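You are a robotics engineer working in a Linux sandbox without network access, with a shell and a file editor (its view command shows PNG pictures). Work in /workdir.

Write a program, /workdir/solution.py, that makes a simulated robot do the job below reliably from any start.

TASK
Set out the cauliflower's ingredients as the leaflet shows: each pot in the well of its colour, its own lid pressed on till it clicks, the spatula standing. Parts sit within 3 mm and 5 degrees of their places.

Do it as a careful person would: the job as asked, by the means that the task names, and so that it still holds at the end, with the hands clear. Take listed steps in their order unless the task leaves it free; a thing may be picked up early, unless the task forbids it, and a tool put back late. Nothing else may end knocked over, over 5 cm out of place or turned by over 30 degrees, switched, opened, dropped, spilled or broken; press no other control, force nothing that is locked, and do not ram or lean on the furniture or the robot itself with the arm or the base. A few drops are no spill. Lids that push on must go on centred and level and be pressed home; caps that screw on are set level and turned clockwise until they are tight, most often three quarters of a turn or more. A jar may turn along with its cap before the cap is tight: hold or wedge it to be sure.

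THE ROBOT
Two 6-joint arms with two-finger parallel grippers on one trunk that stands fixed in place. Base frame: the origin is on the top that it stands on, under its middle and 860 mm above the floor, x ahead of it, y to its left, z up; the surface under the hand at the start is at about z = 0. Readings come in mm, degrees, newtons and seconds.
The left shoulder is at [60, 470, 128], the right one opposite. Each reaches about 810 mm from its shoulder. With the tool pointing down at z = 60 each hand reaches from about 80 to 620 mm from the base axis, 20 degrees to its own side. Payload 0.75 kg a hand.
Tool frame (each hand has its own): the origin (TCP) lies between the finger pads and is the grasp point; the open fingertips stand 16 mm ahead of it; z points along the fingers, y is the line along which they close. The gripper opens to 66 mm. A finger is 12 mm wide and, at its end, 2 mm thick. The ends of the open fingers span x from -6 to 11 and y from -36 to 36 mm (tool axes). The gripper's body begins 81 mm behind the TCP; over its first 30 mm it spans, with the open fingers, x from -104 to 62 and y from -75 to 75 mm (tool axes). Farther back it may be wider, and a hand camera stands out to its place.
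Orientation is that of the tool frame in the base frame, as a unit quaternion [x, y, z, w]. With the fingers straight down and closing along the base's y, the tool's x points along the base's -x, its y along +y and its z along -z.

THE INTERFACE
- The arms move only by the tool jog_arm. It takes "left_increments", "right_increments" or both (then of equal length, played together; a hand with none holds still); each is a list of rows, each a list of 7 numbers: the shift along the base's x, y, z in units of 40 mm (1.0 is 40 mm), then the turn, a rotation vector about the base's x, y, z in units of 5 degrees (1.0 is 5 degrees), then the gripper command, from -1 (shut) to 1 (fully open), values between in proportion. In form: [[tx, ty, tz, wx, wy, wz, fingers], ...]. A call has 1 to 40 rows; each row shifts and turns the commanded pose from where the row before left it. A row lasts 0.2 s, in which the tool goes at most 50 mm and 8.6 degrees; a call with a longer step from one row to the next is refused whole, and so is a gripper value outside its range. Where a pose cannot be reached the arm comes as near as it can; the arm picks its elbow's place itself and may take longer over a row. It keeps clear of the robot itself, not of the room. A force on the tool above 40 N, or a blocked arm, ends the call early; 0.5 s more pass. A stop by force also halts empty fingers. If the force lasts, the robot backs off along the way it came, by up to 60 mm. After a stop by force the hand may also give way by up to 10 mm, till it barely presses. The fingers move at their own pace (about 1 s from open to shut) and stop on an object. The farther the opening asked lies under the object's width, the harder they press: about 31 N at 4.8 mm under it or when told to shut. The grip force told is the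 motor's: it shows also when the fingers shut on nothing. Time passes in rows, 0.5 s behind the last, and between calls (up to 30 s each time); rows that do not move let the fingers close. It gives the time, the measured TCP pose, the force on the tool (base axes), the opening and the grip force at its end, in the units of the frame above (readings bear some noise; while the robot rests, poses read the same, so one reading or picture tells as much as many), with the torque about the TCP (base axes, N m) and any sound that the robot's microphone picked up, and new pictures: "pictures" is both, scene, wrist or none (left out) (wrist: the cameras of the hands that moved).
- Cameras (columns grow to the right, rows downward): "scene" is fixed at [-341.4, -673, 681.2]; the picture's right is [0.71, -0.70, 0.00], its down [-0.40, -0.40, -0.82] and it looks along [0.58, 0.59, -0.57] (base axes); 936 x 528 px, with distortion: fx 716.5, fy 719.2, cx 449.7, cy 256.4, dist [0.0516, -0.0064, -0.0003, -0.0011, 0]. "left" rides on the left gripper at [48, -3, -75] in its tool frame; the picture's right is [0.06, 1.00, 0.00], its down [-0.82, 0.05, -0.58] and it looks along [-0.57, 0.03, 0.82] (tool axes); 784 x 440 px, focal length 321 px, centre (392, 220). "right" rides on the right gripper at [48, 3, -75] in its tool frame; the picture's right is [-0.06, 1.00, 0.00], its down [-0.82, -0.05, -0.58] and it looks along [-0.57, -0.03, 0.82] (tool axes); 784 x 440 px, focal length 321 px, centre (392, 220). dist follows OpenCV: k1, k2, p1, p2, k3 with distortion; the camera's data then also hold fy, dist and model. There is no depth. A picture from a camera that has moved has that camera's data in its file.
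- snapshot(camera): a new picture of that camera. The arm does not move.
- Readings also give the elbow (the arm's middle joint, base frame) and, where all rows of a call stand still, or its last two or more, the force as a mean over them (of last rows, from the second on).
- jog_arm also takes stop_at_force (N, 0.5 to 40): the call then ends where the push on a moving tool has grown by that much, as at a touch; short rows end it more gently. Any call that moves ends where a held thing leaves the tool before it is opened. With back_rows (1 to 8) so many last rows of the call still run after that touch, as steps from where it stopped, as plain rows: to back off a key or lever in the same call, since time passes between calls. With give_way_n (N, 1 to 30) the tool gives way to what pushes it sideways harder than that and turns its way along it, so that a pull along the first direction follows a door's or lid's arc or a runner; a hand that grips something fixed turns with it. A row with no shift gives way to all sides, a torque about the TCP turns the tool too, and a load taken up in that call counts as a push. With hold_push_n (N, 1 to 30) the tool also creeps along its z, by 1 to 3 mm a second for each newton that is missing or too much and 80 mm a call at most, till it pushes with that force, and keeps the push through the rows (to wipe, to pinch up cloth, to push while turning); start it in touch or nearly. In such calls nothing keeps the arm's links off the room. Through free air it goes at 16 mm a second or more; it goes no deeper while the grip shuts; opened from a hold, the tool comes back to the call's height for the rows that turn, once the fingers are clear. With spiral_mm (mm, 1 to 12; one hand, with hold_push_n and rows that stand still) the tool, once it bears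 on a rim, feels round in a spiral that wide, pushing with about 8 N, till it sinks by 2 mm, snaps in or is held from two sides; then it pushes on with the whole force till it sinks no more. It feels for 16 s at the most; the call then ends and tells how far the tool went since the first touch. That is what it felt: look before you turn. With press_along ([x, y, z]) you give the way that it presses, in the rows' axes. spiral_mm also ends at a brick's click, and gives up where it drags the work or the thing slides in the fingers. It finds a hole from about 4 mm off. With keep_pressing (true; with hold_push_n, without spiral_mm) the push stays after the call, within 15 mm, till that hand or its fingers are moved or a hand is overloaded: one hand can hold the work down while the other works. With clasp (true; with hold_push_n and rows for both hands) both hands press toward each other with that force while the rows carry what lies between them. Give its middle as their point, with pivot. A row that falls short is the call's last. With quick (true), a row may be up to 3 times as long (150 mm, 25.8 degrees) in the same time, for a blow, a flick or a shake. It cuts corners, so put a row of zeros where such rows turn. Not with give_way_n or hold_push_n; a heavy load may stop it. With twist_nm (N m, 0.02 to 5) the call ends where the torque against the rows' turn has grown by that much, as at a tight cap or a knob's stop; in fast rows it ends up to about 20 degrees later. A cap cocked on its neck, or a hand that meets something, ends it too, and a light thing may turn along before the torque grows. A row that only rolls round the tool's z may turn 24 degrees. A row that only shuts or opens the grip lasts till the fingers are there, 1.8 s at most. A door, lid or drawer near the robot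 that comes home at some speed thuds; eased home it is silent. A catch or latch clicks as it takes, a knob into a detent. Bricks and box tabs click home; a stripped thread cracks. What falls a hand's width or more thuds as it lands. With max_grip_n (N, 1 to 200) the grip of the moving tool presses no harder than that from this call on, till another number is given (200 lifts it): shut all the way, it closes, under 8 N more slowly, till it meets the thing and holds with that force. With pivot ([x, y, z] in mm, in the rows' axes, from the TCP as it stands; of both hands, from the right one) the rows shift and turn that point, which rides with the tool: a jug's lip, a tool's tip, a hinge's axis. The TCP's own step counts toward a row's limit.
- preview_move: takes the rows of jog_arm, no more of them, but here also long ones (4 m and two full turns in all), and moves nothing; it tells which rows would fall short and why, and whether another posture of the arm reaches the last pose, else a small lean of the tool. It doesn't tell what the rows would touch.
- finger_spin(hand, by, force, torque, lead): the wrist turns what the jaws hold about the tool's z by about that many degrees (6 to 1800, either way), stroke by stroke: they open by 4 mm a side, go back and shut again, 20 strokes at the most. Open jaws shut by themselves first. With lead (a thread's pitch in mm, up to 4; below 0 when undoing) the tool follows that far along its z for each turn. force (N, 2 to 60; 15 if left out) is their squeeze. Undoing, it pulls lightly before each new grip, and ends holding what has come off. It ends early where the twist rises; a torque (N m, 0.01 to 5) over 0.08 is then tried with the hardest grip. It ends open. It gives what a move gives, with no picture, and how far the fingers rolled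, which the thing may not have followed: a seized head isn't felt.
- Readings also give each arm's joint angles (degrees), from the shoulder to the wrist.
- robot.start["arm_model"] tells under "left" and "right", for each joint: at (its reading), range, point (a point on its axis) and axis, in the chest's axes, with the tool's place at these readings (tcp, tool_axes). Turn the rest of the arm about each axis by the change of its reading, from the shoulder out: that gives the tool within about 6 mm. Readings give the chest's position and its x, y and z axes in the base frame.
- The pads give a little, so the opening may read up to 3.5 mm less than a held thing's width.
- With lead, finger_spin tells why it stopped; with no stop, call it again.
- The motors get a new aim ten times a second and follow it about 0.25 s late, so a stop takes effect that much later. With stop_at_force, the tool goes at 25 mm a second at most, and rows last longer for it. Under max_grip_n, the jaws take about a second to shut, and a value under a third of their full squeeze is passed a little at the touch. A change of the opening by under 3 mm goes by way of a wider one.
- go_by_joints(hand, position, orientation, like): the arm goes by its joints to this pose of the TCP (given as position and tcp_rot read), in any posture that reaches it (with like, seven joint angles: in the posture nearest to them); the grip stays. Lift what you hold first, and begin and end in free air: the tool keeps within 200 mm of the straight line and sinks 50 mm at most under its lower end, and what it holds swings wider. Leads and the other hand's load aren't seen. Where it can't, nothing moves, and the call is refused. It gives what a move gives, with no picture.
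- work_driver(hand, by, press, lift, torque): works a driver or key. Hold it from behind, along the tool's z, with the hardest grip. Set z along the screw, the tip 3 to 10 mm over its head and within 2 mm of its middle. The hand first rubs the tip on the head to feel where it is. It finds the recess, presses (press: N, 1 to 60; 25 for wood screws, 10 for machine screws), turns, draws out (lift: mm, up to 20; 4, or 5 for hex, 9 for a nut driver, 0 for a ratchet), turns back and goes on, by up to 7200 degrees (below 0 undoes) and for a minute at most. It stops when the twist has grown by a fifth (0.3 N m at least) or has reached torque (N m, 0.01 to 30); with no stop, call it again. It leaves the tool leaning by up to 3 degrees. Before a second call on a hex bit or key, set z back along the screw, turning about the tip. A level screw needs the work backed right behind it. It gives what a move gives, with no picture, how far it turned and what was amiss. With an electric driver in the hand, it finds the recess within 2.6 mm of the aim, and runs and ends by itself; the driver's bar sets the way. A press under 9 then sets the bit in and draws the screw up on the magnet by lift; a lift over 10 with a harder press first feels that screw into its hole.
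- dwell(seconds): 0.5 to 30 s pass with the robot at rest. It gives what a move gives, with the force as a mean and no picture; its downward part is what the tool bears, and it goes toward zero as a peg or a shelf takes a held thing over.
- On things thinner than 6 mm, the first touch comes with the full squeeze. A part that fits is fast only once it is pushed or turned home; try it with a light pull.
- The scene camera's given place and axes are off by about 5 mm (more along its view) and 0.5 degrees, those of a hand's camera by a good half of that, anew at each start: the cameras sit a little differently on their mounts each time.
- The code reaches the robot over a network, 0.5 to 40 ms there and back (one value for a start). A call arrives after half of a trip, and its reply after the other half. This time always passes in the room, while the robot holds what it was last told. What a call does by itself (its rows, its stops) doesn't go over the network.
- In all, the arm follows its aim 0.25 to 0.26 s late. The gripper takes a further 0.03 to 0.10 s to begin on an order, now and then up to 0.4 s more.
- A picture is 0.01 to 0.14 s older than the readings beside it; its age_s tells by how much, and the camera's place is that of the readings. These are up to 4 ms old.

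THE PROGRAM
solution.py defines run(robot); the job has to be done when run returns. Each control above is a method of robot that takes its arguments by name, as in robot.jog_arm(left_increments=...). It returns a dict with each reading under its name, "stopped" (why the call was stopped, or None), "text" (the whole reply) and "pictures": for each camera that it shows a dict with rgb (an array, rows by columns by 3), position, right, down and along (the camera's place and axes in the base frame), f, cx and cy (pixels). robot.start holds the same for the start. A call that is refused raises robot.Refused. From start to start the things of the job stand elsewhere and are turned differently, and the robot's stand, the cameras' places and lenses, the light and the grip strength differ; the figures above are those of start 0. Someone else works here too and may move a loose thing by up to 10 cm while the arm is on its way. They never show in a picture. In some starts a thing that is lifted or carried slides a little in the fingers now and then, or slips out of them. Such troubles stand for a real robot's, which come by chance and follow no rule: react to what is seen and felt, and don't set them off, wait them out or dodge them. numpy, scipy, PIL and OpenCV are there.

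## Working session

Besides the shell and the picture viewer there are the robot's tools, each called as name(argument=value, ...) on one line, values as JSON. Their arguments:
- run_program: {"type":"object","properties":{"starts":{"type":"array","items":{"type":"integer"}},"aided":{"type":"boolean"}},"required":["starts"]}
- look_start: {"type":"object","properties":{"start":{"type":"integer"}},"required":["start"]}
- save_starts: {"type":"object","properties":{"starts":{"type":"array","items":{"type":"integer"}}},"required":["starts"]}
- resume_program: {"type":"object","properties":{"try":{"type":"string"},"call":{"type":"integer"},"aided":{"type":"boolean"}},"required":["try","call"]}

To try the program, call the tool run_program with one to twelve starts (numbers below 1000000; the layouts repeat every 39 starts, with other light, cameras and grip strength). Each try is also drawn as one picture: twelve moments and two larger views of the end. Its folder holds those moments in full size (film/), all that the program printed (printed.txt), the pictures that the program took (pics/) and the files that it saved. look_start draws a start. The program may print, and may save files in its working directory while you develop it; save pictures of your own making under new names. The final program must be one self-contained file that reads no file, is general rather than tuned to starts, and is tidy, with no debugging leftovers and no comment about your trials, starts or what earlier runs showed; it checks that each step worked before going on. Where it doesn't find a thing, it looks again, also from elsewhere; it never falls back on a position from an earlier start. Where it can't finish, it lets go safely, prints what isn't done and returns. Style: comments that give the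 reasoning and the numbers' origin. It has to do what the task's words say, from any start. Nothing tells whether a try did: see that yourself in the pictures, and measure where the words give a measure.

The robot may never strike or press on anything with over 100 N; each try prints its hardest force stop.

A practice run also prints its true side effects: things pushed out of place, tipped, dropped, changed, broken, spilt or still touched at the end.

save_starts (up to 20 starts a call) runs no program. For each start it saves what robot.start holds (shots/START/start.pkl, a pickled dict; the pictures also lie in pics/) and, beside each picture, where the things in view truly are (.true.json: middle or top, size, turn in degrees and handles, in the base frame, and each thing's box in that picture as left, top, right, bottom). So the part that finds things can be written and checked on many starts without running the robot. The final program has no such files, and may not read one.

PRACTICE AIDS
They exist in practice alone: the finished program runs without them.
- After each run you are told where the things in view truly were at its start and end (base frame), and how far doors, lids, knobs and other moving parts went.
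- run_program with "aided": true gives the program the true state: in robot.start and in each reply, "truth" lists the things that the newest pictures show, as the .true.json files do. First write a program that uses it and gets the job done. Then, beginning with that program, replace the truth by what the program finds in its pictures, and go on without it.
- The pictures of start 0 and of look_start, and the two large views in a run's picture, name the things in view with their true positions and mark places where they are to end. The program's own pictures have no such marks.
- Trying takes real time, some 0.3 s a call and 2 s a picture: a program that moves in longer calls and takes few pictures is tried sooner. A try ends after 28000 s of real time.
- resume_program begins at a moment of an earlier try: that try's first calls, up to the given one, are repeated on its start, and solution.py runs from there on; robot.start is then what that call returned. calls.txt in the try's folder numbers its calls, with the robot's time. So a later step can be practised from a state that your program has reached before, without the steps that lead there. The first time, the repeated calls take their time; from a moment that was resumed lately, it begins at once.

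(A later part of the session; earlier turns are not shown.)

View /workdir/pics/a.png

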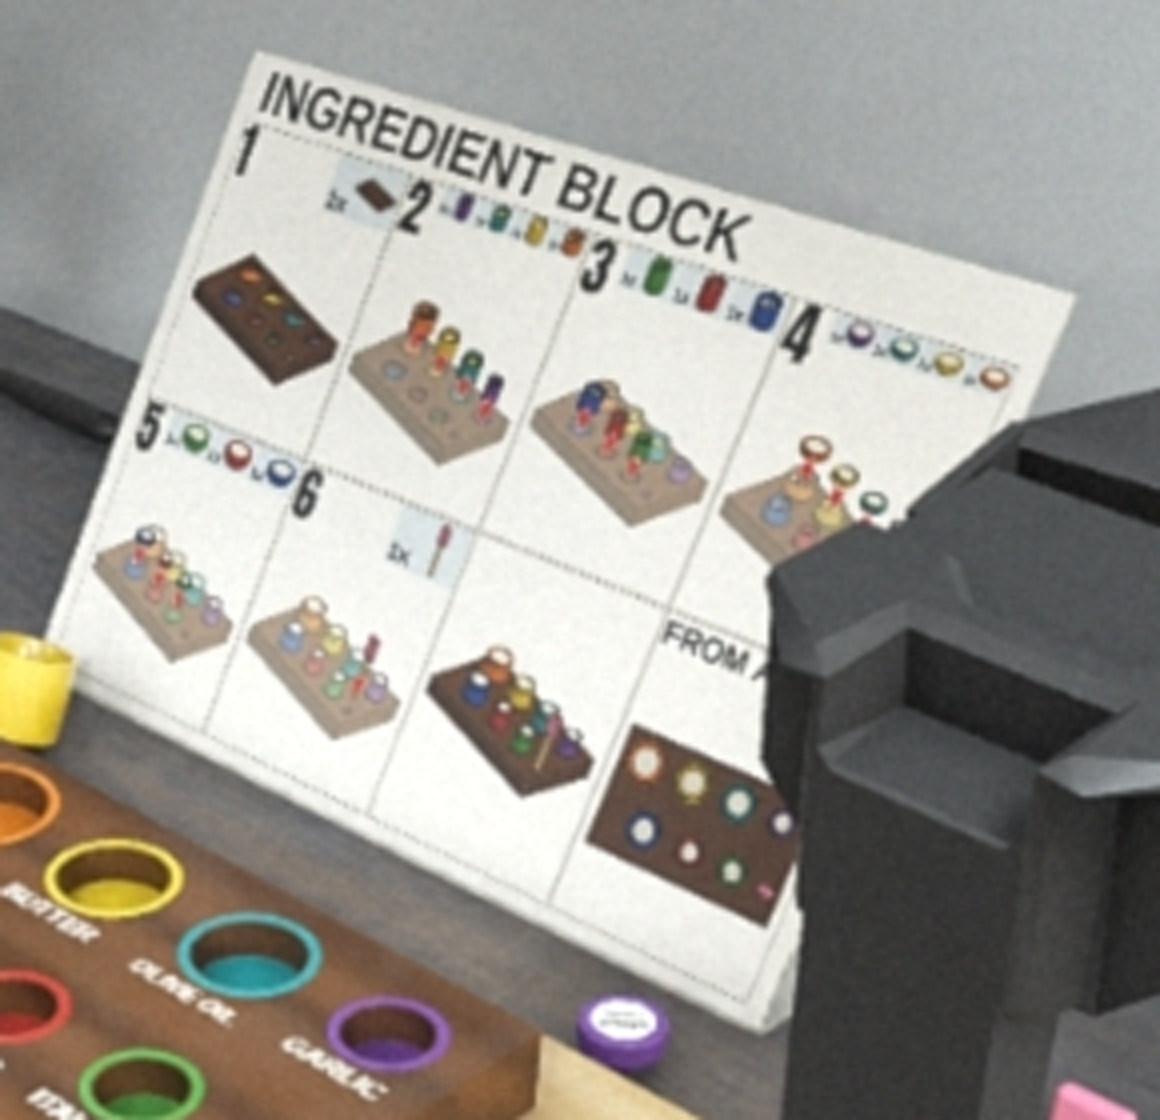

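View /workdir/pics/b.png

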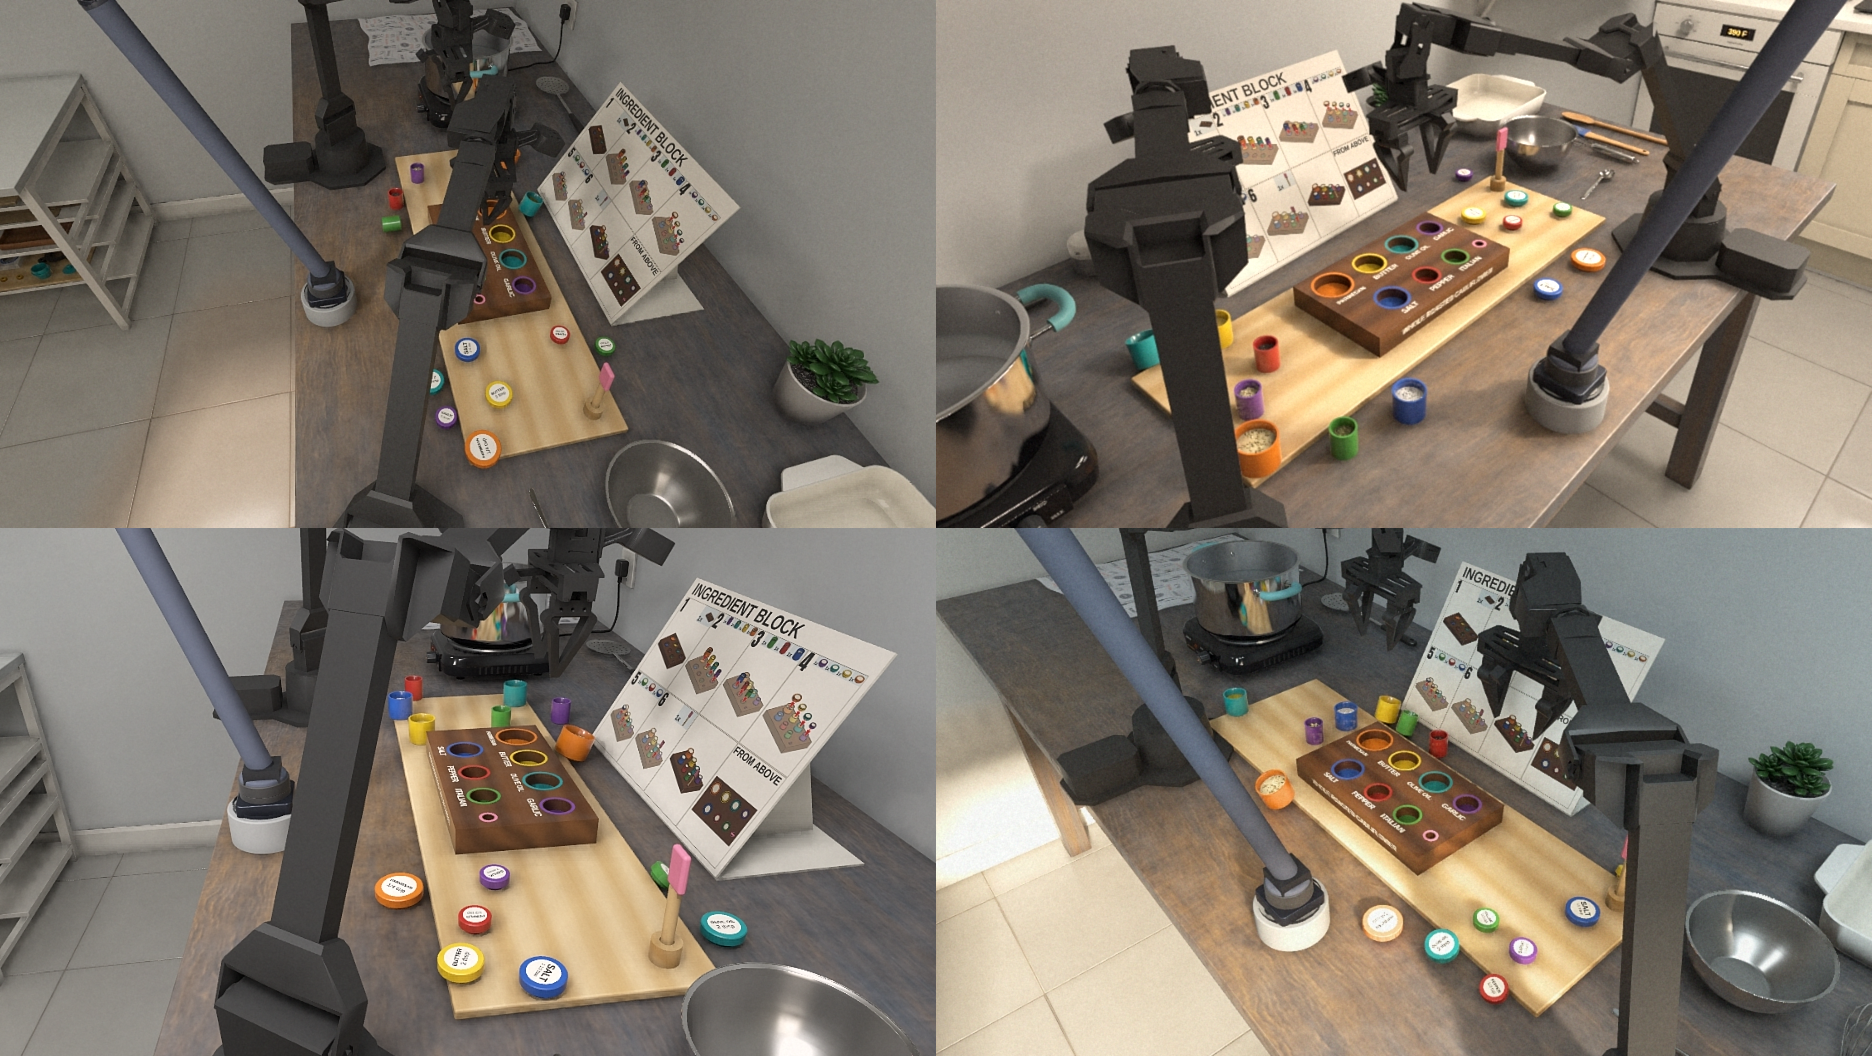

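```bash
mkdir -p /workdir/dev; cd /workdir; cat > dev/base0.py <<'E'
import numpy as np, pickle, time
from scipy.spatial.transform import Rotation as Rot
DOWN=np.diag([-1.,1,-1])
def rz(a): return Rot.from_euler('z',a,degrees=True).as_matrix()
def ry(a): return Rot.from_euler('y',a,degrees=True).as_matrix()
def rx(a): return Rot.from_euler('x',a,degrees=True).as_matrix()
LOG=[]
def log(tag,r,**k):
    d={a:b for a,b in r.items() if a!='text'}
    LOG.append(dict(tag=tag,r=d,**k))
def save(): pickle.dump(LOG,open('log.pkl','wb'))
class Arm:
    def __init__(s,robot,side):
        s.robot=robot; s.side=side; s.read(robot.start); s.cp=s.p.copy(); s.cR=s.R.copy(); s.g=1.0
    def read(s,r):
        s.r=r; s.p=np.array(r[s.side+'_position'],float); s.R=Rot.from_quat(r[s.side+'_tcp_rot']).as_matrix()
        s.q=np.array(r[s.side+'_joint angles']); s.f=np.array(r[s.side+'_force']); s.w=r[s.side+'_width']
    def rows(s,p,R,v=30,w=6,hold=0):
        d=np.array(p,float)-s.cp; rv=Rot.from_matrix(R@s.cR.T).as_rotvec(degrees=True)
        n=int(max(1,np.ceil(np.linalg.norm(d)/v),np.ceil(np.linalg.norm(rv)/w)))
        return [list(d/n/40)+list(rv/n/5)+[s.g]]*n+[[0]*6+[s.g]]*hold
    def go(s,p,R=None,v=30,w=6,hold=0,pic=None,tag='',**k):
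        R=s.cR if R is None else R
        rows=s.rows(p,R,v,w,hold)
        t=time.time()
        while rows:
            kk=dict(k)
            if pic and len(rows)<=40: kk['pictures']=pic
            r=s.robot.jog_arm(**{s.side+'_increments':[list(map(float,x)) for x in rows[:40]]},**kk); rows=rows[40:]
        s.cp=np.array(p,float); s.cR=R; s.read(r)
        log(tag,r,side=s.side,cp=s.cp.copy(),cR=s.cR.copy())
        print(tag,s.side,'t',r['time'],'cmd',np.round(s.cp,1),'err',np.round(s.p-s.cp,1),'rot',np.round(Rot.from_matrix(s.R@s.cR.T).as_rotvec(degrees=True),1),'F',s.f,'w',s.w,r['stopped'],'real %.1f'%(time.time()-t))
        return r
E
cat > dev/e1.py <<'E'
def run(robot):
    log('start',robot.start)
    print(robot.start.keys()); print(robot.start.get('truth'))
    L=Arm(robot,'left'); R=Arm(robot,'right')
    r=L.go(L.cp,hold=2,tag='still'); print(r['text'])
    L.go(L.cp,hold=2,tag='still')
    R.go([250,-280,200],DOWN@np.eye(3),pic='both',tag='r0')
    r=L.go([250,200,200],DOWN,pic='wrist',tag='l0'); print(r['text']); print(r.keys())
    L.go(L.cp,hold=2,tag='still')
    L.go([250,60,200],DOWN,pic='wrist',tag='l1')
    L.go([230,60,130],rz(-60)@DOWN,pic='wrist',tag='l2')
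    for i in range(6): L.go(L.cp+[1,0,0],tag='x+1')
    for i in range(6): L.go(L.cp+[-1,0,0],tag='x-1')
    for i in range(6): L.go(L.cp+[0,1,0],tag='y+1')
    for i in range(6): L.go(L.cp+[0,-1,0],tag='y-1')
    for i in range(6): L.go(L.cp+[0,0,1],tag='z+1')
    for i in range(6): L.go(L.cp+[0,0,-1],tag='z-1')
    L.go([248,223,130],DOWN,tag='l3')
    L.go([248,223,80],DOWN,pic='wrist',tag='l3')
    R.go([240,-210,120],DOWN,tag='r1')
    R.go([240,-210,60],DOWN,pic='wrist',tag='r1')
    R.go([240,-280,160],DOWN,tag='r1')
    R.go([300,-370,170],DOWN,pic='both',tag='r2')
    print(robot.preview_move(left_increments=[[2,-10,0,0,0,0,1]])['text'])
    save()
E
cat dev/base0.py dev/e1.py > solution.py
```

```text
(no output)
```

run_program(starts=[0], aided=true)

```text
start 0: the program ran to its end; ended at 45 s after 50 calls; force stops 0; side effects: none; picture: runs/004_start0/film.png
truly, at the start (base frame, mm): orange parmesan pot middle [326.0, 204.0, 32.0], turned 95.0 degrees; yellow butter pot middle [419.0, 200.0, 26.0], turned 125.0 degrees; teal oil pot middle [117.0, 351.0, 20.0], turned 101.0 degrees; purple garlic pot middle [378.0, 352.0, 32.0], turned 17.0 degrees; blue salt pot middle [248.0, 223.0, 32.0], turned 101.0 degrees; red pepper pot middle [189.0, 326.0, 32.0], turned -166.0 degrees; green herbs pot middle [105.0, 207.0, 17.0], turned 87.0 degrees; pink mini spatula middle [355.0, -370.0, 75.0], turned -90.0 degrees; orange parmesan lid middle [256.0, -210.0, 20.0], turned 162.0 degrees; yellow butter lid middle [114.0, -197.0, 8.0], turned -152.0 degrees; teal oil lid middle [206.0, -285.0, 20.0], turned 178.0 degrees; purple garlic lid middle [423.0, -147.0, 8.0], turned 124.0 degrees; blue salt lid middle [353.0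, -297.0, 20.0], turned 73.0 degrees; red pepper lid middle [101.0, -311.0, 8.0], turned -86.0 degrees; green herbs lid middle [148.0, -88.0, 20.0], turned -177.0 degrees; small mixing bowl middle [375.0, -535.0, 39.0], turned -90.0 degrees
truly, at the end (base frame, mm): orange parmesan pot middle [326.0, 204.0, 32.0], turned 95.0 degrees; yellow butter pot middle [419.0, 200.0, 26.0], turned 125.0 degrees; teal oil pot middle [117.0, 351.0, 20.0], turned 101.0 degrees; blue salt pot middle [248.0, 223.0, 32.0], turned 101.0 degrees; red pepper pot middle [189.0, 326.0, 32.0], turned -166.0 degrees; green herbs pot middle [105.0, 207.0, 17.0], turned 87.0 degrees; pink mini spatula middle [355.0, -370.0, 75.0], turned -90.0 degrees; orange parmesan lid middle [256.0, -210.0, 20.0], turned 162.0 degrees; yellow butter lid middle [114.0, -197.0, 8.0], turned -152.0 degrees; teal oil lid middle [206.0, -285.0, 20.0], turned 178.0 degrees; purple garlic lid middle [423.0, -147.0, 8.0], turned 124.0 degrees; blue salt lid middle [353.0, -297.0, 20.0], turned 73.0 degrees; red pepper lid middle [101.0, -311.0, 8.0], turned -86.0 degrees; green herbs lid middle [148.0, -88.0, 20.0], turned -177.0 degrees; walnut prep block middle [270.0, 0.0, 30.0], turned -90.0 degrees; small mixing bowl middle [375.0, -535.0, 39.0], turned -90.0 degrees
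ne real 0.8
y-1 left t 27.6 cmd [230.  61. 130.] err [-0.9  6.3 -5.6] rot [0.6 1.2 0.3] F [-0.6  1.1 -0.6] w 65.9 None real 0.8
y-1 left t 28.3 cmd [230.  60. 130.] err [-0.1  6.  -3.9] rot [0.4 1.1 0.3] F [-1.1  2.5 -1.2] w 65.9 None real 1.7
z+1 left t 29.0 cmd [230.  60. 131.] err [-0.2  5.6 -4.3] rot [0.4 1.1 0.3] F [-1.   2.3 -0.2] w 65.9 None real 0.8
z+1 left t 29.8 cmd [230.  60. 132.] err [-0.8  6.3 -5.1] rot [0.6 1.3 0.3] F [-0.6  1.8 -1.1] w 65.9 None real 0.8
z+1 left t 30.5 cmd [230.  60. 133.] err [-0.8  6.1 -6. ] rot [0.6 1.2 0.3] F [ 0.   2.  -0.4] w 65.9 None real 0.8
z+1 left t 31.2 cmd [230.  60. 134.] err [-0.5  6.2 -5.7] rot [0.6 1.3 0.1] F [-0.2  1.9 -0.9] w 65.9 None real 0.8
z+1 left t 31.9 cmd [230.  60. 135.] err [-0.8  6.1 -6.2] rot [0.6 1.3 0.1] F [-0.4  2.1 -1.4] w 65.9 None real 0.8
z+1 left t 32.6 cmd [230.  60. 136.] err [-0.9  6.2 -6.7] rot [0.6 1.3 0.1] F [ 0.4  2.6 -1.1] w 65.9 None real 0.8
z-1 left t 33.3 cmd [230.  60. 135.] err [-0.8  6.1 -5.5] rot [0.6 1.3 0.1] F [ 0.   1.6 -0.6] w 65.9 None real 0.8
z-1 left t 34.0 cmd [230.  60. 134.] err [-0.6  5.6 -4.4] rot [0.6 1.3 0.1] F [-0.2  1.8 -0.3] w 65.9 None real 1.9
z-1 left t 34.7 cmd [230.  60. 133.] err [-0.2  5.1 -3.4] rot [0.4 1.2 0.1] F [0.4 0.4 0.3] w 65.9 None real 0.8
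z-1 left t 35.5 cmd [230.  60. 132.] err [-0.2  4.5 -2.5] rot [0.3 1.2 0.1] F [-0.9  1.   0.9] w 65.9 None real 0.9
z-1 left t 36.2 cmd [230.  60. 131.] err [ 0.6  3.5 -1.2] rot [0.  0.9 0.2] F [ 1.5 -1.   1.1] w 65.9 None real 0.8
z-1 left t 36.9 cmd [230.  60. 130.] err [ 0.6  3.2 -0.3] rot [-0.1  0.8  0.2] F [0.4 0.5 0.9] w 65.9 None real 0.9
l3 left t 39.4 cmd [248. 223. 130.] err [-2.6 -0.5  0.7] rot [ 0.2 -0.1 -0.6] F [ 1.7 -2.1  0.6] w 65.9 None real 2.8
l3 left t 40.3 cmd [248. 223.  80.] err [-3.8  0.6  6.5] rot [-0.3 -0.6 -0.5] F [ 0.1 -0.4  0.3] w 65.9 None real 3.0
r1 right t 41.6 cmd [ 240. -210.  120.] err [-0.8 -1.2  4.6] rot [-0.3 -0.5  0.2] F [0.2 0.  0.8] w 65.9 None real 1.5
r1 right t 42.5 cmd [ 240. -210.   60.] err [-0.6 -0.2  5. ] rot [-0.2 -0.6  0.2] F [0.2 0.3 1.6] w 65.9 None real 2.0
r1 right t 44.1 cmd [ 240. -280.  160.] err [-3.5 -1.2 -3.3] rot [-1.1  0.1  0.2] F [ 0.8  0.1 -0.2] w 65.9 None real 1.7
r2 right t 45.4 cmd [ 300. -370.  170.] err [-4.9  0.7 -0.2] rot [-0.5 -0.1  0. ] F [-1.  -0.5 -1.1] w 65.9 None real 3.3
left hand would fall short: row 1 (row 1: the arm is stretched; short by 112.0 mm and 0.0 degrees; no clear posture reaches the last pose from here)
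```

```bash
cd /workdir/runs/004_start0; ls . pics film; cut -c1-220 printed.txt | head -75; head -5 calls.txt
```

```text
.:
calls.txt
film
film.png
log.pkl
pics
printed.txt
solution.py

film:
00_0s.png
01_5s.png
02_11s.png
03_11s.png
04_16s.png
05_22s.png
06_28s.png
07_33s.png
08_39s.png
09_39s.png
10_45s.png
11_45s.png

pics:
000_left.json
000_left.png
000_right.json
000_right.png
000_scene.json
000_scene.png
003_right.json
003_right.png
003_scene.json
003_scene.png
004_left.json
004_left.png
006_left.json
006_left.png
007_left.json
007_left.png
051_left.json
051_left.png
053_right.json
053_right.png
055_right.json
055_right.png
055_scene.json
055_scene.png
dict_keys(['stopped', 'text', 'time', 'left_position', 'left_tcp_rot', 'left_force', 'left_wrist_torque', 'left_width', 'left_gripper_force', 'left_joint angles', 'left_elbow', 'right_position', 'right_tcp_rot', 'right_f
[{'name': 'orange parmesan pot', 'centre': [326.0, 204.0, 32.0], 'size': [54.0, 54.0, 40.0], 'yaw': 95.0, 'tilt': 0, 'foot_top_z': [12.0, 52.0]}, {'name': 'yellow butter pot', 'centre': [419.0, 200.0, 26.0], 'size': [44.
still left t 1.2 cmd [293.8 198.  302.6] err [-0.4  0.4  0. ] rot [0.1 0.1 0. ] F [-1.   0.5 -1.6] w 65.9 None real 1.3
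time: 1.2
left_position: [293.4, 198.4, 302.6]
left_tcp_rot: [0.002, 1.0, 0.009, -0.008]
left_force: [-1.0, 0.5, -1.6]
left_mean force: [-0.8, 0.53, -0.56]
left_wrist_torque: [-0.06, -0.01, 0.01]
left_width: 65.9
left_gripper_force: 0.1
left_joint angles: [49.3, 2.6, 0.0, 72.5, 0.1, 106.3, 49.1]
left_elbow: [108.0, 414.9, 424.9]
right_position: [397.4, -471.4, 295.0]
right_tcp_rot: [0.0, 1.0, 0.0, -0.008]
right_force: [0.7, -0.6, 1.0]
right_mean force: [0.76, 0.05, 0.47]
right_wrist_torque: [0.02, 0.03, -0.02]
right_width: 65.9
right_gripper_force: 0.1
right_joint angles: [-0.2, -2.3, 0.0, 79.8, 0.0, 103.4, -0.3]
right_elbow: [108.0, -470.0, 430.0]
left joints allow a turn about the tool's z of: [220.0, -120.0]
chest position: [0.1, -0.2, 128.1]
chest axes: [[1.0, 0.0, 0.0], [0.0, 1.0, 0.0], [0.0, 0.0, 1.0]]
still left t 2.3 cmd [293.8 198.  302.6] err [-0.4  0.3  0.1] rot [0.1 0.1 0. ] F [-0.4  0.6 -0.8] w 65.9 None real 1.2
r0 right t 4.6 cmd [ 250. -280.  200.] err [-1.1 -0.1  4.3] rot [-0.1 -0.3  0.2] F [ 0.4 -0.7  0.8] w 65.9 None real 4.8
l0 left t 6.0 cmd [250. 200. 200.] err [ 1.   1.7 -0.8] rot [0.1 0.1 0.1] F [ 2.2 -1.6  2. ] w 65.9 None real 2.5
time: 6.0
left_position: [251.0, 201.7, 199.2]
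left_tcp_rot: [-0.001, 1.0, 0.001, -0.001]
left_force: [2.2, -1.6, 2.0]
left_wrist_torque: [0.04, 0.03, -0.03]
left_width: 65.9
left_gripper_force: 0.0
left_joint angles: [54.5, -5.3, 0.0, 101.6, 0.1, 83.8, 54.5]
left_elbow: [78.1, 444.1, 432.0]
right_position: [248.8, -280.1, 203.7]
right_tcp_rot: [-0.002, 1.0, -0.002, 0.004]
right_force: [1.4, -0.7, 0.2]
right_wrist_torque: [0.01, 0.05, 0.0]
right_width: 65.9
right_gripper_force: 0.0
right_joint angles: [45.5, -17.1, 0.0, 112.7, -0.4, 84.3, 45.3]
right_elbow: [37.9, -493.0, 431.9]
left joints allow a turn about the tool's z of: [230.0, -120.0]
chest position: [0.1, -0.2, 128.1]
chest axes: [[1.0, 0.0, 0.0], [0.0, 1.0, 0.0], [0.0, 0.0, 1.0]]
dict_keys(['stopped', 'text', 'time', 'left_position', 'left_tcp_rot', 'left_force', 'left_wrist_torque', 'left_width', 'left_gripper_force', 'left_joint angles', 'left_elbow', 'right_position', 'right_tcp_rot', 'right_f
still left t 7.2 cmd [250. 200. 200.] err [ 0.6  1.5 -0.9] rot [0.2 0.  0.1] F [ 1.3 -1.3 -0.3] w 65.9 None real 1.2
l1 left t 8.7 cmd [250.  60. 200.] err [-1.2  5.3 -3.2] rot [ 0.3 -0.1 -0.1] F [-1.3  3.7 -2.1] w 65.9 None real 2.5
l2 left t 11.2 cmd [230.  60. 130.] err [1.6 2.5 2.8] rot [-0.5  0.7  0.9] F [ 0.4 -1.   0.6] w 65.9 None real 4.1
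x+1 left t 11.9 cmd [231.  60. 130.] err [0.4 2.5 2.1] rot [-0.5  0.8  0.8] F [0.8 0.3 1.7] w 65.9 None real 1.4
x+1 left t 12.7 cmd [232.  60. 130.] err [-0.5  2.6  1.2] rot [-0.3  0.8  0.7] F [0.4 0.2 0. ] w 65.9 None real 0.8
x+1 left t 13.4 cmd [233.  60. 130.] err [-1.5  2.5  0.7] rot [-0.3  0.8  0.5] F [-0.9  1.3 -0.3] w 65.9 None real 0.8
x+1 left t 14.1 cmd [234.  60. 130.] err [-2.6  2.6  0.2] rot [-0.2  0.9  0.3] F [-0.3  1.5 -0.2] w 65.9 None real 0.8
x+1 left t 14.8 cmd [235.  60. 130.] err [-3.6  2.6  0.2] rot [-0.2  0.9  0.3] F [-0.1  2.  -0.3] w 65.9 None real 0.8
x+1 left t 15.5 cmd [236.  60. 130.] err [-4.6  2.9  0. ] rot [0.  0.9 0.3] F [-0.1  2.2 -0.2] w 65.9 None real 0.8
x-1 left t 16.2 cmd [235.  60. 130.] err [-3.5  2.9 -0.1] rot [0.  0.9 0.3] F [-0.6  1.  -0.8] w 65.9 None real 0.8
x-1 left t 16.9 cmd [234.  60. 130.] err [-2.4  2.9 -0.1] rot [0.  0.9 0.3] F [0.1 1.5 0.6] w 65.9 None real 1.8
x-1 left t 17.6 cmd [233.  60. 130.] err [-1.4  2.8 -0.1] rot [0.  0.9 0.3] F [0.4 0.2 0.3] w 65.9 None real 0.8
x-1 left t 18.4 cmd [232.  60. 130.] err [-0.4  2.8 -0.2] rot [0.  0.9 0.3] F [-0.4  1.   0.4] w 65.9 None real 0.6
x-1 left t 19.1 cmd [231.  60. 130.] err [ 0.9  2.1 -0.3] rot [-0.3  0.8  0.3] F [ 0.7 -0.5  1.2] w 65.9 None real 0.7
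x-1 left t 19.8 cmd [230.  60. 130.] err [ 1.8  2.1 -0.6] rot [-0.3  0.8  0.3] F [ 1.  -1.5  0.9] w 65.9 None real 0.8
y+1 left t 20.5 cmd [230.  61. 130.] err [ 1.4  1.9 -1.2] rot [0.  0.9 0.3] F [ 0.9 -1.9  1.1] w 65.9 None real 0.8
y+1 left t 21.2 cmd [230.  62. 130.] err [ 0.9  1.6 -2.1] rot [0.2 1.  0.3] F [ 1.5 -2.8  1.1] w 65.9 None real 0.8
y+1 left t 21.9 cmd [230.  63. 130.] err [ 0.4  1.7 -3.8] rot [0.3 1.2 0.3] F [ 1.6 -2.6 -0.1] w 65.9 None real 0.8
y+1 left t 22.6 cmd [230.  64. 130.] err [ 0.5  1.  -4.4] rot [0.3 1.2 0.3] F [ 0.4 -2.4  0.4] w 65.9 None real 1.9
y+1 left t 23.3 cmd [230.  65. 130.] err [-0.2  1.4 -6.2] rot [0.6 1.2 0.3] F [ 1.6 -3.5  0.3] w 65.9 None real 0.9
y+1 left t 24.1 cmd [230.  66. 130.] err [-0.5  1.1 -6.5] rot [0.6 1.2 0.3] F [ 1.6 -4.   0.5] w 65.9 None real 0.9
y-1 left t 24.8 cmd [230.  65. 130.] err [-0.6  2.2 -6.5] rot [0.6 1.2 0.3] F [ 1.6 -1.6  0.1] w 65.9 None real 0.7
y-1 left t 25.5 cmd [230.  64. 130.] err [-0.7  3.2 -6.5] rot [0.6 1.2 0.3] F [ 0.6 -1.   0.1] w 65.9 None real 0.6
y-1 left t 26.2 cmd [230.  63. 130.] err [-0.8  4.4 -6.4] rot [0.6 1.2 0.3] F [-0.1  1.2 -0.8] w 65.9 None real 0.8
y-1 left t 26.9 cmd [230.  62. 130.] err [-0.8  5.4 -6.3] rot [0.6 1.2 0.3] F [-0.5  0.3 -0.9] w 65.9 None real 0.8
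y-1 left t 27.6 cmd [230.  61. 130.] err [-0.9  6.3 -5.6] rot [0.6 1.2 0.3] F [-0.6  1.1 -0.6] w 65.9 None real 0.8
1 1.2 s jog_arm
2 2.3 s jog_arm
3 4.6 s jog_arm
4 6.0 s jog_arm
5 7.2 s jog_arm
```

View /workdir/runs/004_start0/film.png

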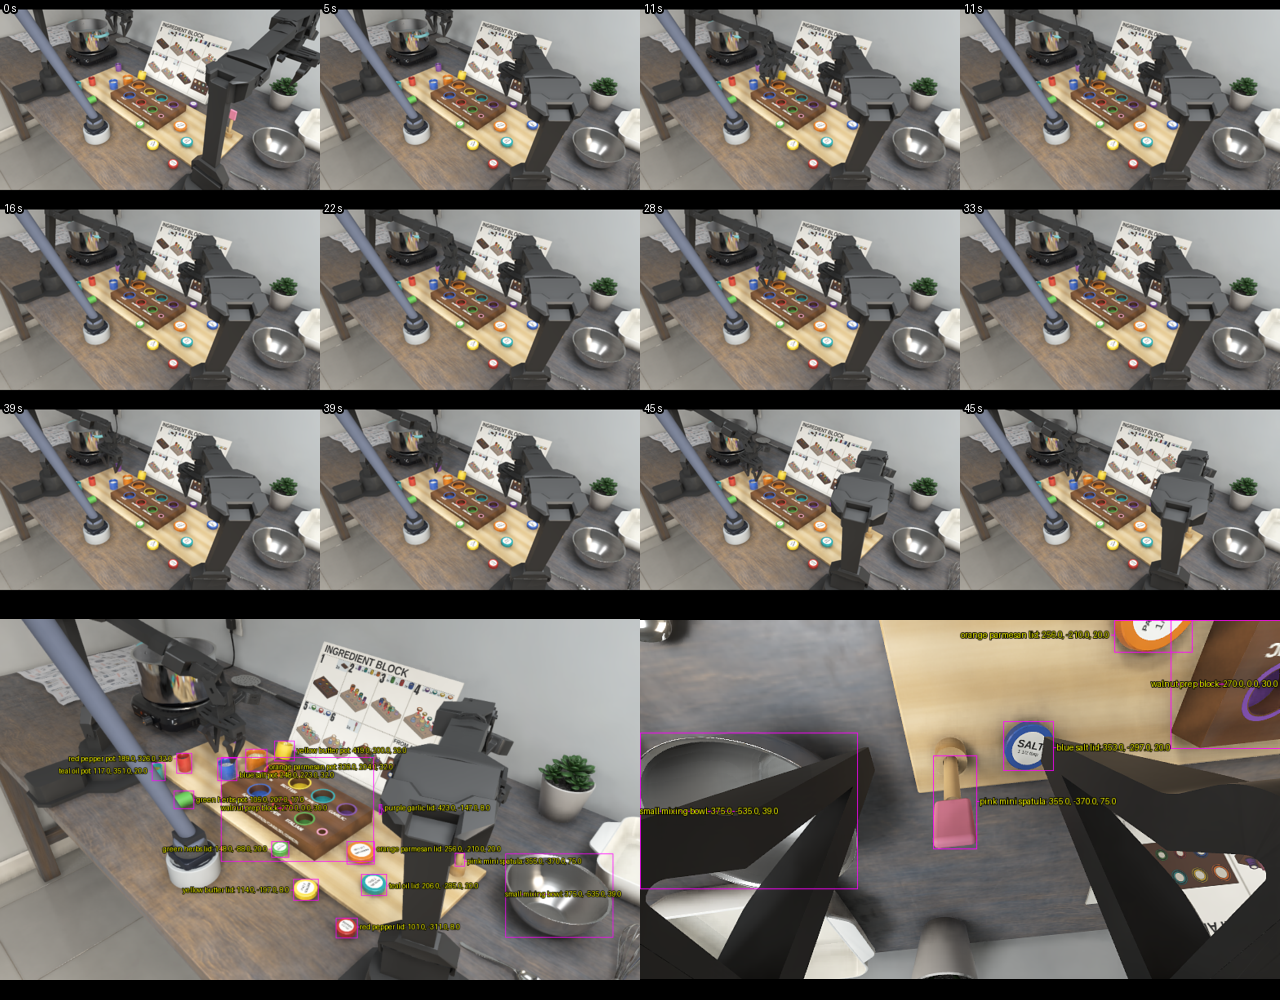

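```bash
cd /workdir/runs/004_start0; python3 -c "
import cv2,numpy as np
ims=[cv2.imread(f'pics/{s}.png') for s in ('006_left','007_left','051_left','053_right')]
cv2.imwrite('/workdir/pics/b.png',np.vstack([np.hstack(ims[:2]),np.hstack(ims[2:])]))
"
```

```text
(no output)
```

View /workdir/pics/b.png

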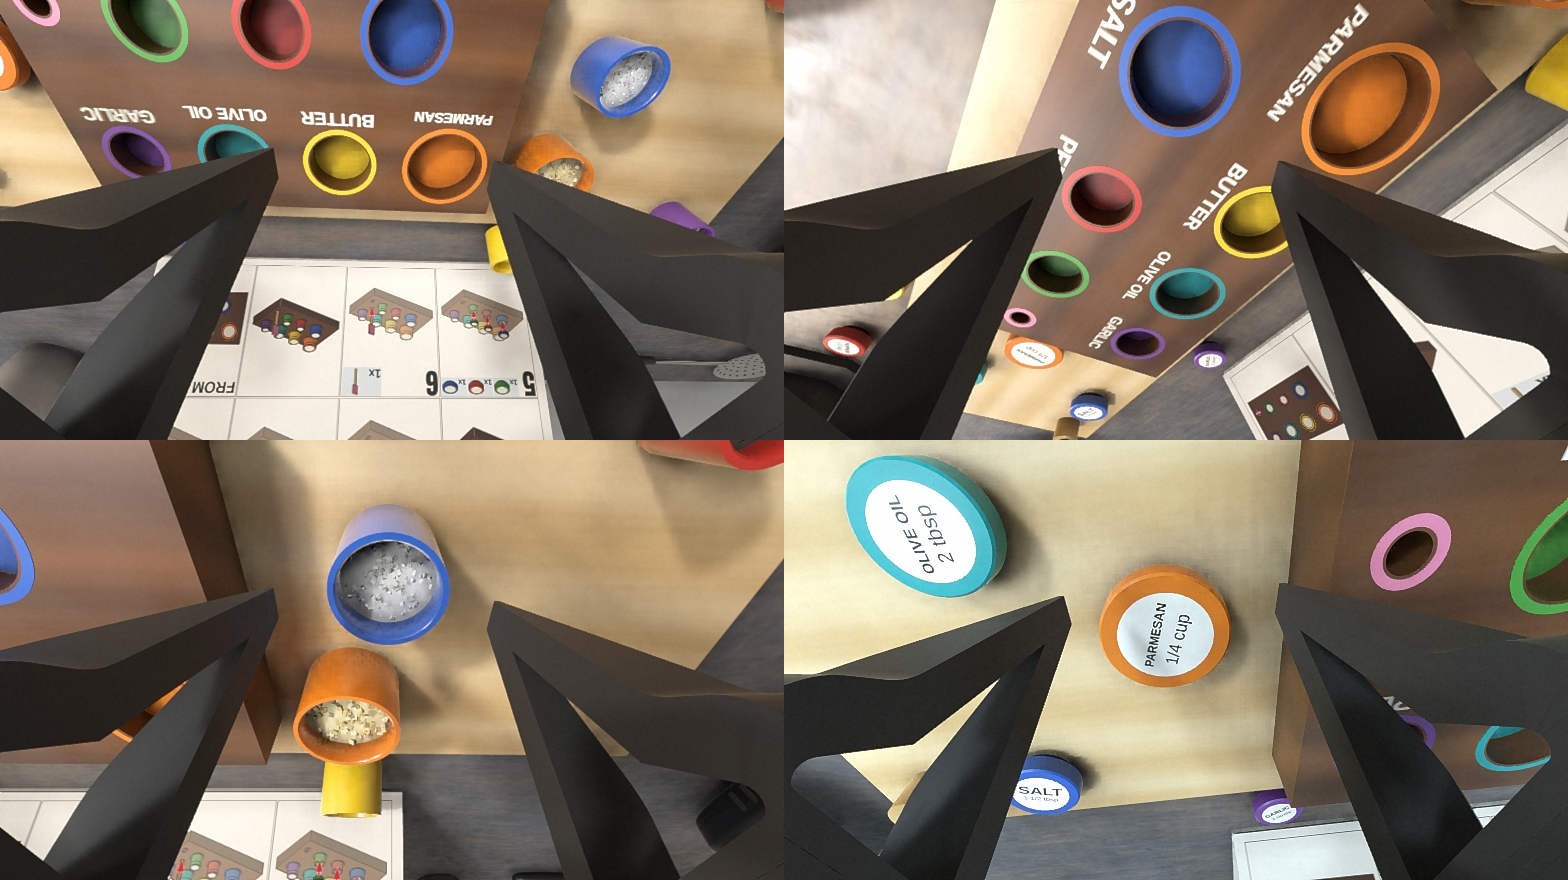

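```bash
cd /workdir; cat > dev/kin.py <<'E'
import numpy as np, pickle
from scipy.spatial.transform import Rotation as Rot
class Kin:
    def __init__(s,start,side):
        m=start['arm_model'][side]; k=[0,1,3,4,5,6]
        C=np.array(start['chest axes']).T; c=np.array(start['chest position'])
        s.at=np.radians(np.array(m['at'])[k]); s.lim=np.radians(np.array(m['range'])[k])
        s.pt=np.array(m['point'])[k]@C.T+c; s.ax=np.array(m['axis'])[k]@C.T; s.ax/=np.linalg.norm(s.ax,axis=1)[:,None]
        s.p=C@np.array(m['tcp'])+c; s.R=Rot.from_matrix(C@np.array(m['tool_axes']).T).as_matrix()
    def fk(s,q):
        R=np.eye(3); t=np.zeros(3); pts=[];axs=[]
        for i in range(6):
            pts.append(R@s.pt[i]+t); axs.append(R@s.ax[i])
            Ri=Rot.from_rotvec(s.ax[i]*(q[i]-s.at[i])).as_matrix()
            t=t+R@(s.pt[i]-Ri@s.pt[i]); R=R@Ri
        p=R@s.p+t; pts=np.array(pts); axs=np.array(axs)
        J=np.vstack([np.cross(axs,p-pts).T,axs.T])
        return p,R@s.R,J,pts
    def ik(s,p,R,q):
        q=q.copy()
        for i in range(30):
            pp,RR,J,_=s.fk(q); e=np.r_[p-pp,Rot.from_matrix(R@RR.T).as_rotvec()]
            if np.abs(e).max()<1e-6: break
            q+=np.linalg.solve(J,e)
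        return q
def q6(r,side): return np.radians(np.array(r[side+'_joint angles'])[[0,1,3,4,5,6]])
E
cat > dev/a1.py <<'E'
from kin import *
np.set_printoptions(precision=2,suppress=True,linewidth=200)
L=pickle.load(open('../runs/004_start0/log.pkl','rb')); st=L[0]['r']
K={s:Kin(st,s) for s in('left','right')}
print(K['left'].fk(np.zeros(6))[:2],K['left'].fk(np.zeros(6))[3])
print(K['right'].fk(np.zeros(6))[:2],K['right'].fk(np.zeros(6))[3])
for e in L[1:]:
    s=e['side'];r=e['r'];q=q6(r,s);p,R,J,_=K[s].fk(q)
    pm=np.array(r[s+'_position']);Rm=Rot.from_quat(r[s+'_tcp_rot']).as_matrix()
    qm=K[s].ik(pm,Rm,q); qc=K[s].ik(e['cp'],e['cR'],q)
    Jm=J.copy();Jm[:3]/=1000
    tau=Jm.T@np.r_[r[s+'_force'],r[s+'_wrist_torque']]
    print(e['tag'],s[0],p-pm,np.degrees(qm-qc),tau)
E
cd dev; python3 a1.py
```

```text
(array([119.54, 469.87, 927.94]), array([[ 1.,  0., -0.],
       [-0.,  1.,  0.],
       [ 0., -0.,  1.]])) [[ 60.1  469.8   80.1 ]
 [ 60.1  469.8  128.1 ]
 [119.63 469.81 428.15]
 [119.7  469.86 628.16]
 [119.64 469.82 728.2 ]
 [119.61 469.83 833.02]]
(array([ 119.44, -470.18,  927.82]), array([[ 1., -0., -0.],
       [ 0.,  1.,  0.],
       [ 0., -0.,  1.]])) [[  60.1  -470.2    80.1 ]
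 [  60.1  -470.2   128.1 ]
 [ 119.62 -470.19  428.09]
 [ 119.58 -470.23  628.12]
 [ 119.55 -470.2   728.08]
 [ 119.55 -470.19  832.8 ]]
still l [ 0.14 -0.29  0.  ] [ 0.   -0.    0.    0.01  0.16  0.  ] [0.14 0.34 0.53 0.11 0.15 0.01]
still l [ 0.14 -0.19 -0.1 ] [ 0.01  0.02 -0.04  0.01  0.18  0.01] [ 0.01  0.1   0.25 -0.    0.08 -0.04]
r0 r [-0.2  -0.26  0.09] [ 0.39 -0.35 -0.51 -0.33  0.7   0.2 ] [-0.18 -0.22 -0.18 -0.15  0.05 -0.03]
l0 l [ 0.27 -0.26  0.49] [-0.33 -0.03  0.19  0.03  0.   -0.22] [-0.25 -0.42 -1.15 -0.17 -0.46 -0.03]
still l [0.06 0.01 0.07] [-0.16 -0.02  0.2  -0.13  0.01 -0.03] [-0.08  0.27 -0.29 -0.07 -0.32 -0.02]
l1 l [ 0.58 -0.41 -0.18] [-0.03 -0.96  2.04 -0.25 -0.82 -0.15] [-0.13  0.69  1.43 -0.05  0.8  -0.04]
l2 l [ 0.15 -0.65  0.16] [-0.7  -0.58  0.34  0.87  0.04  0.04] [-0.02 -0.19 -0.39  0.03 -0.15  0.03]
x+1 l [ 0.17 -0.23  0.35] [-0.59 -0.58  0.47  0.94 -0.01 -0.02] [-0.43 -0.76 -0.52 -0.18 -0.02  0.05]
x+1 l [ 0.07 -0.34  0.48] [-0.47 -0.52  0.56  0.92  0.01 -0.  ] [-0.25  0.01  0.02 -0.08  0.01  0.05]
x+1 l [ 0.07 -0.25  0.21] [-0.35 -0.55  0.71  0.92 -0.11 -0.04] [0.09 0.12 0.49 0.07 0.3  0.05]
x+1 l [ 0.03 -0.03 -0.06] [-0.22 -0.52  0.76  0.89 -0.03 -0.15] [-0.15  0.03  0.4  -0.11  0.24  0.02]
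x+1 l [ 0.03 -0.03 -0.06] [-0.1  -0.6   0.87  0.89 -0.07 -0.03] [-0.33  0.1   0.55 -0.15  0.34  0.03]
x+1 l [-0.1  -0.01 -0.63] [ 0.02 -0.61  0.93  0.87  0.05  0.09] [-0.38  0.08  0.6  -0.14  0.4   0.04]
x-1 l [-0.02 -0.44 -0.02] [-0.11 -0.53  0.82  0.87  0.07 -0.04] [0.03 0.35 0.53 0.05 0.22 0.04]
x-1 l [ 0.59 -0.14 -0.02] [-0.24 -0.44  0.7   0.87  0.12 -0.17] [-0.33 -0.25  0.2  -0.16  0.29  0.03]
x-1 l [ 0.59 -0.04 -0.02] [-0.36 -0.35  0.56  0.87  0.16 -0.29] [-0.22 -0.11 -0.05 -0.09  0.03  0.02]
x-1 l [ 0.59 -0.04  0.08] [-0.48 -0.27  0.46  0.87  0.18 -0.41] [ 0.   -0.2   0.15 -0.01  0.19 -0.01]
x-1 l [ 0.52  0.13 -0.34] [-0.62 -0.26  0.46  0.92 -0.15 -0.56] [-0.19 -0.49 -0.51 -0.09 -0.11 -0.01]
x-1 l [-0.09 -0.17 -0.04] [-0.72 -0.18  0.4   0.92 -0.17 -0.67] [-0.11 -0.41 -0.74 -0.07 -0.36 -0.04]
y+1 l [ 0.13 -0.55  0.05] [-0.65  0.06  0.15  0.87  0.16 -0.58] [ 0.01 -0.46 -0.86 -0.04 -0.39 -0.05]
y+1 l [ 0.26 -0.39 -0.06] [-0.56  0.22  0.08  0.85  0.23 -0.49] [-0.1  -0.49 -1.17 -0.06 -0.63 -0.03]
y+1 l [ 0.35 -0.52  0.11] [-0.57  0.37  0.2   0.99  0.15 -0.54] [-0.21  0.07 -0.75 -0.1  -0.58  0.  ]
y+1 l [ 0.02 -0.28 -0.3 ] [-0.55  0.53  0.08  0.99  0.11 -0.52] [ 0.3  -0.14 -0.71  0.12 -0.43 -0.05]
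y+1 l [ 0.11 -0.27 -0.52] [-0.47  0.7   0.17  0.94  0.16 -0.43] [-0.03 -0.12 -1.1  -0.03 -0.74 -0.02]
y+1 l [ 0.04 -0.11 -0.46] [-0.41  0.74  0.17  0.94  0.12 -0.38] [ 0.01 -0.22 -1.3   0.02 -0.84  0.02]
y-1 l [ 0.15 -0.21  0.3 ] [-0.46  0.54  0.47  0.94  0.02 -0.42] [-0.37  0.02 -0.53 -0.18 -0.35  0.  ]
y-1 l [ 0.25 -0.21  0.3 ] [-0.5   0.36  0.74  0.94 -0.07 -0.46] [-0.04 -0.08 -0.37 -0.03 -0.26 -0.03]
y-1 l [ 0.21 -0.09  0.21] [-0.55  0.14  1.06  0.94 -0.16 -0.51] [-0.13  0.35  0.54 -0.04  0.22 -0.03]
y-1 l [ 0.21 -0.09  0.11] [-0.6  -0.04  1.31  0.94 -0.24 -0.56] [ 0.16  0.38  0.37  0.03  0.08 -0.01]
y-1 l [ 0.36 -0.11 -0.08] [-0.63 -0.24  1.47  0.94 -0.2  -0.59] [ 0.07  0.27  0.51  0.03  0.25 -0.01]
y-1 l [ 0.16 -0.22  0.24] [-0.69 -0.37  1.34  0.89 -0.18 -0.63] [ 0.06  0.49  1.04 -0.03  0.5  -0.04]
z+1 l [0.3  0.07 0.15] [-0.65 -0.3   1.3   0.89 -0.22 -0.6 ] [ 0.05  0.07  0.71 -0.01  0.48 -0.04]
z+1 l [ 0.67 -0.1   0.47] [-0.67 -0.2   1.32  1.01  0.01 -0.64] [-0.01  0.4   0.74 -0.06  0.29 -0.05]
z+1 l [0.67 0.1  0.37] [-0.63 -0.19  1.48  0.94 -0.25 -0.58] [-0.3   0.12  0.55 -0.19  0.31 -0.04]
z+1 l [ 0.46 -0.22  0.09] [-0.7  -0.14  1.34  1.01 -0.07 -0.82] [-0.2   0.34  0.7  -0.17  0.31 -0.04]
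z+1 l [0.67 0.1  0.11] [-0.66 -0.13  1.42  1.01 -0.17 -0.78] [-0.18  0.56  0.91 -0.07  0.36 -0.02]
z+1 l [0.68 0.21 0.12] [-0.65 -0.14  1.53  1.01 -0.27 -0.77] [-0.58  0.47  0.9  -0.27  0.44 -0.02]
z-1 l [ 0.76 -0.12  0.43] [-0.66 -0.16  1.33  1.01 -0.04 -0.77] [-0.26  0.24  0.54 -0.13  0.27 -0.01]
z-1 l [0.7  0.06 0.32] [-0.66 -0.1   1.03  1.01  0.2  -0.77] [-0.23  0.11  0.53 -0.12  0.33  0.  ]
z-1 l [ 0.58 -0.08  0.31] [-0.66 -0.19  0.97  0.96  0.1  -0.76] [-0.19 -0.12 -0.02 -0.14  0.05 -0.04]
z-1 l [ 0.85 -0.12  0.4 ] [-0.64 -0.23  0.85  0.98  0.1  -0.75] [ 0.19 -0.4   0.07  0.13  0.25 -0.  ]
z-1 l [-0.24 -0.37  0.09] [-0.63 -0.28  0.66  0.87 -0.02 -0.66] [-0.4  -0.43 -0.67 -0.19 -0.25 -0.04]
z-1 l [-0.1  -0.39  0.19] [-0.58 -0.33  0.56  0.8   0.04 -0.6 ] [-0.21 -0.35 -0.13 -0.1   0.11 -0.04]
l3 l [ 0.03 -0.56 -0.35] [ 0.59 -0.19  0.06 -0.24  0.24  0.1 ] [ 0.02 -0.17 -0.98  0.02 -0.53 -0.05]
l3 l [ 0.18 -0.28  0.22] [ 0.66 -1.5   0.34 -0.29  0.54  0.34] [ 0.08 -0.08 -0.18  0.03 -0.05 -0.03]
r1 r [-0.06 -0.16 -0.29] [ 0.36 -0.57 -0.3  -0.61  0.89  0.35] [-0.03 -0.19 -0.19 -0.01  0.04 -0.02]
r1 r [ 0.27 -0.54 -0.26] [ 0.45 -0.71 -0.24 -0.72  0.82  0.61] [ 0.02 -0.52 -0.53  0.01 -0.07 -0.02]
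r1 r [-0.21 -0.34  0.15] [ 0.91  0.15  0.52 -0.71  0.25  0.86] [-0.16  0.06 -0.12 -0.14 -0.13  0.03]
r2 r [0.43 0.06 0.36] [ 0.93 -0.76  0.71 -0.48  0.13  1.03] [-0.04  0.2   0.58  0.01  0.18  0.02]
```

```bash
cd /workdir/dev; cat > a2.py <<'E'
import pickle,numpy as np,cv2
np.set_printoptions(precision=1,suppress=True,linewidth=200)
S=set()
for s in range(40):
    d=pickle.load(open(f'../shots/{s}/start.pkl','rb'))
    for c in('left','right'):
        p=d['pictures'][c]; S.add((c,p['f'],p['cx'],p['cy'],'dist' in p,p['rgb'].shape))
    if s<6: p=d['pictures']['scene']; print({k:v for k,v in p.items() if k in('f','fy','cx','cy','dist','model')})
print(S)
L=pickle.load(open('../runs/004_start0/log.pkl','rb'))
e=[e for e in L if e['tag']=='l1'][0]; p=e['r']['pictures']['left']
for n,u in dict(pink=(35,6),green=(147,22),red=(271,28),blue=(407,34),purple=(136,153),teal=(233,156),yellow=(339,162),orange=(444,166),c1=(105,205),c2=(488,213)).items():
    d=p['along']+p['right']*(u[0]-392)/p['f']+p['down']*(u[1]-220)/p['f']
    X=p['position']+d*(48-p['position'][2])/d[2]; print(n,X-[270,0,0])
im=cv2.imread('../runs/004_start0/pics/007_left.png'); im2=cv2.imread('../runs/004_start0/pics/053_right.png'); im3=cv2.imread('../runs/004_start0/pics/051_left.png')
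cv2.imwrite('../pics/a.png',cv2.resize(np.vstack([im[0:200,320:680],im2[10:210,50:410]]),None,fx=3,fy=3,interpolation=cv2.INTER_NEAREST))
E
python3 a2.py
```

```text
{'f': 716.5, 'cx': 449.7, 'cy': 256.4, 'fy': 719.2, 'dist': array([ 0.1, -0. , -0. , -0. ,  0. ]), 'model': 'radial'}
{'f': 716.5, 'cx': 449.7, 'cy': 256.4, 'fy': 719.2, 'dist': array([ 0.1, -0. , -0. , -0. ,  0. ]), 'model': 'radial'}
{'f': 716.5, 'cx': 449.7, 'cy': 256.4, 'fy': 719.2, 'dist': array([ 0.1, -0. , -0. , -0. ,  0. ]), 'model': 'radial'}
{'f': 716.5, 'cx': 449.7, 'cy': 256.4, 'fy': 719.2, 'dist': array([ 0.1, -0. , -0. , -0. ,  0. ]), 'model': 'radial'}
{'f': 511.6, 'cx': 449.7, 'cy': 256.4, 'fy': 513.5, 'dist': array([ 0.1, -0. , -0. , -0. ,  0. ]), 'model': 'radial'}
{'f': 716.5, 'cx': 449.7, 'cy': 256.4, 'fy': 719.2, 'dist': array([ 0.1, -0. , -0. , -0. ,  0. ]), 'model': 'radial'}
{('right', 321.1, 392.0, 220.0, False, (440, 784, 3)), ('left', 321.1, 392.0, 220.0, False, (440, 784, 3))}
pink [ -51.3 -141.7   48. ]
green [-47.  -80.5  48. ]
red [-48.2  -8.   48. ]
blue [-49.8  73.5  48. ]
purple [  37.9 -119.9   48. ]
teal [ 36.3 -49.1  48. ]
yellow [36.8 29.4 48. ]
orange [ 35.7 109.1  48. ]
c1 [  85.9 -163.3   48. ]
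c2 [ 76.6 152.7  48. ]
```

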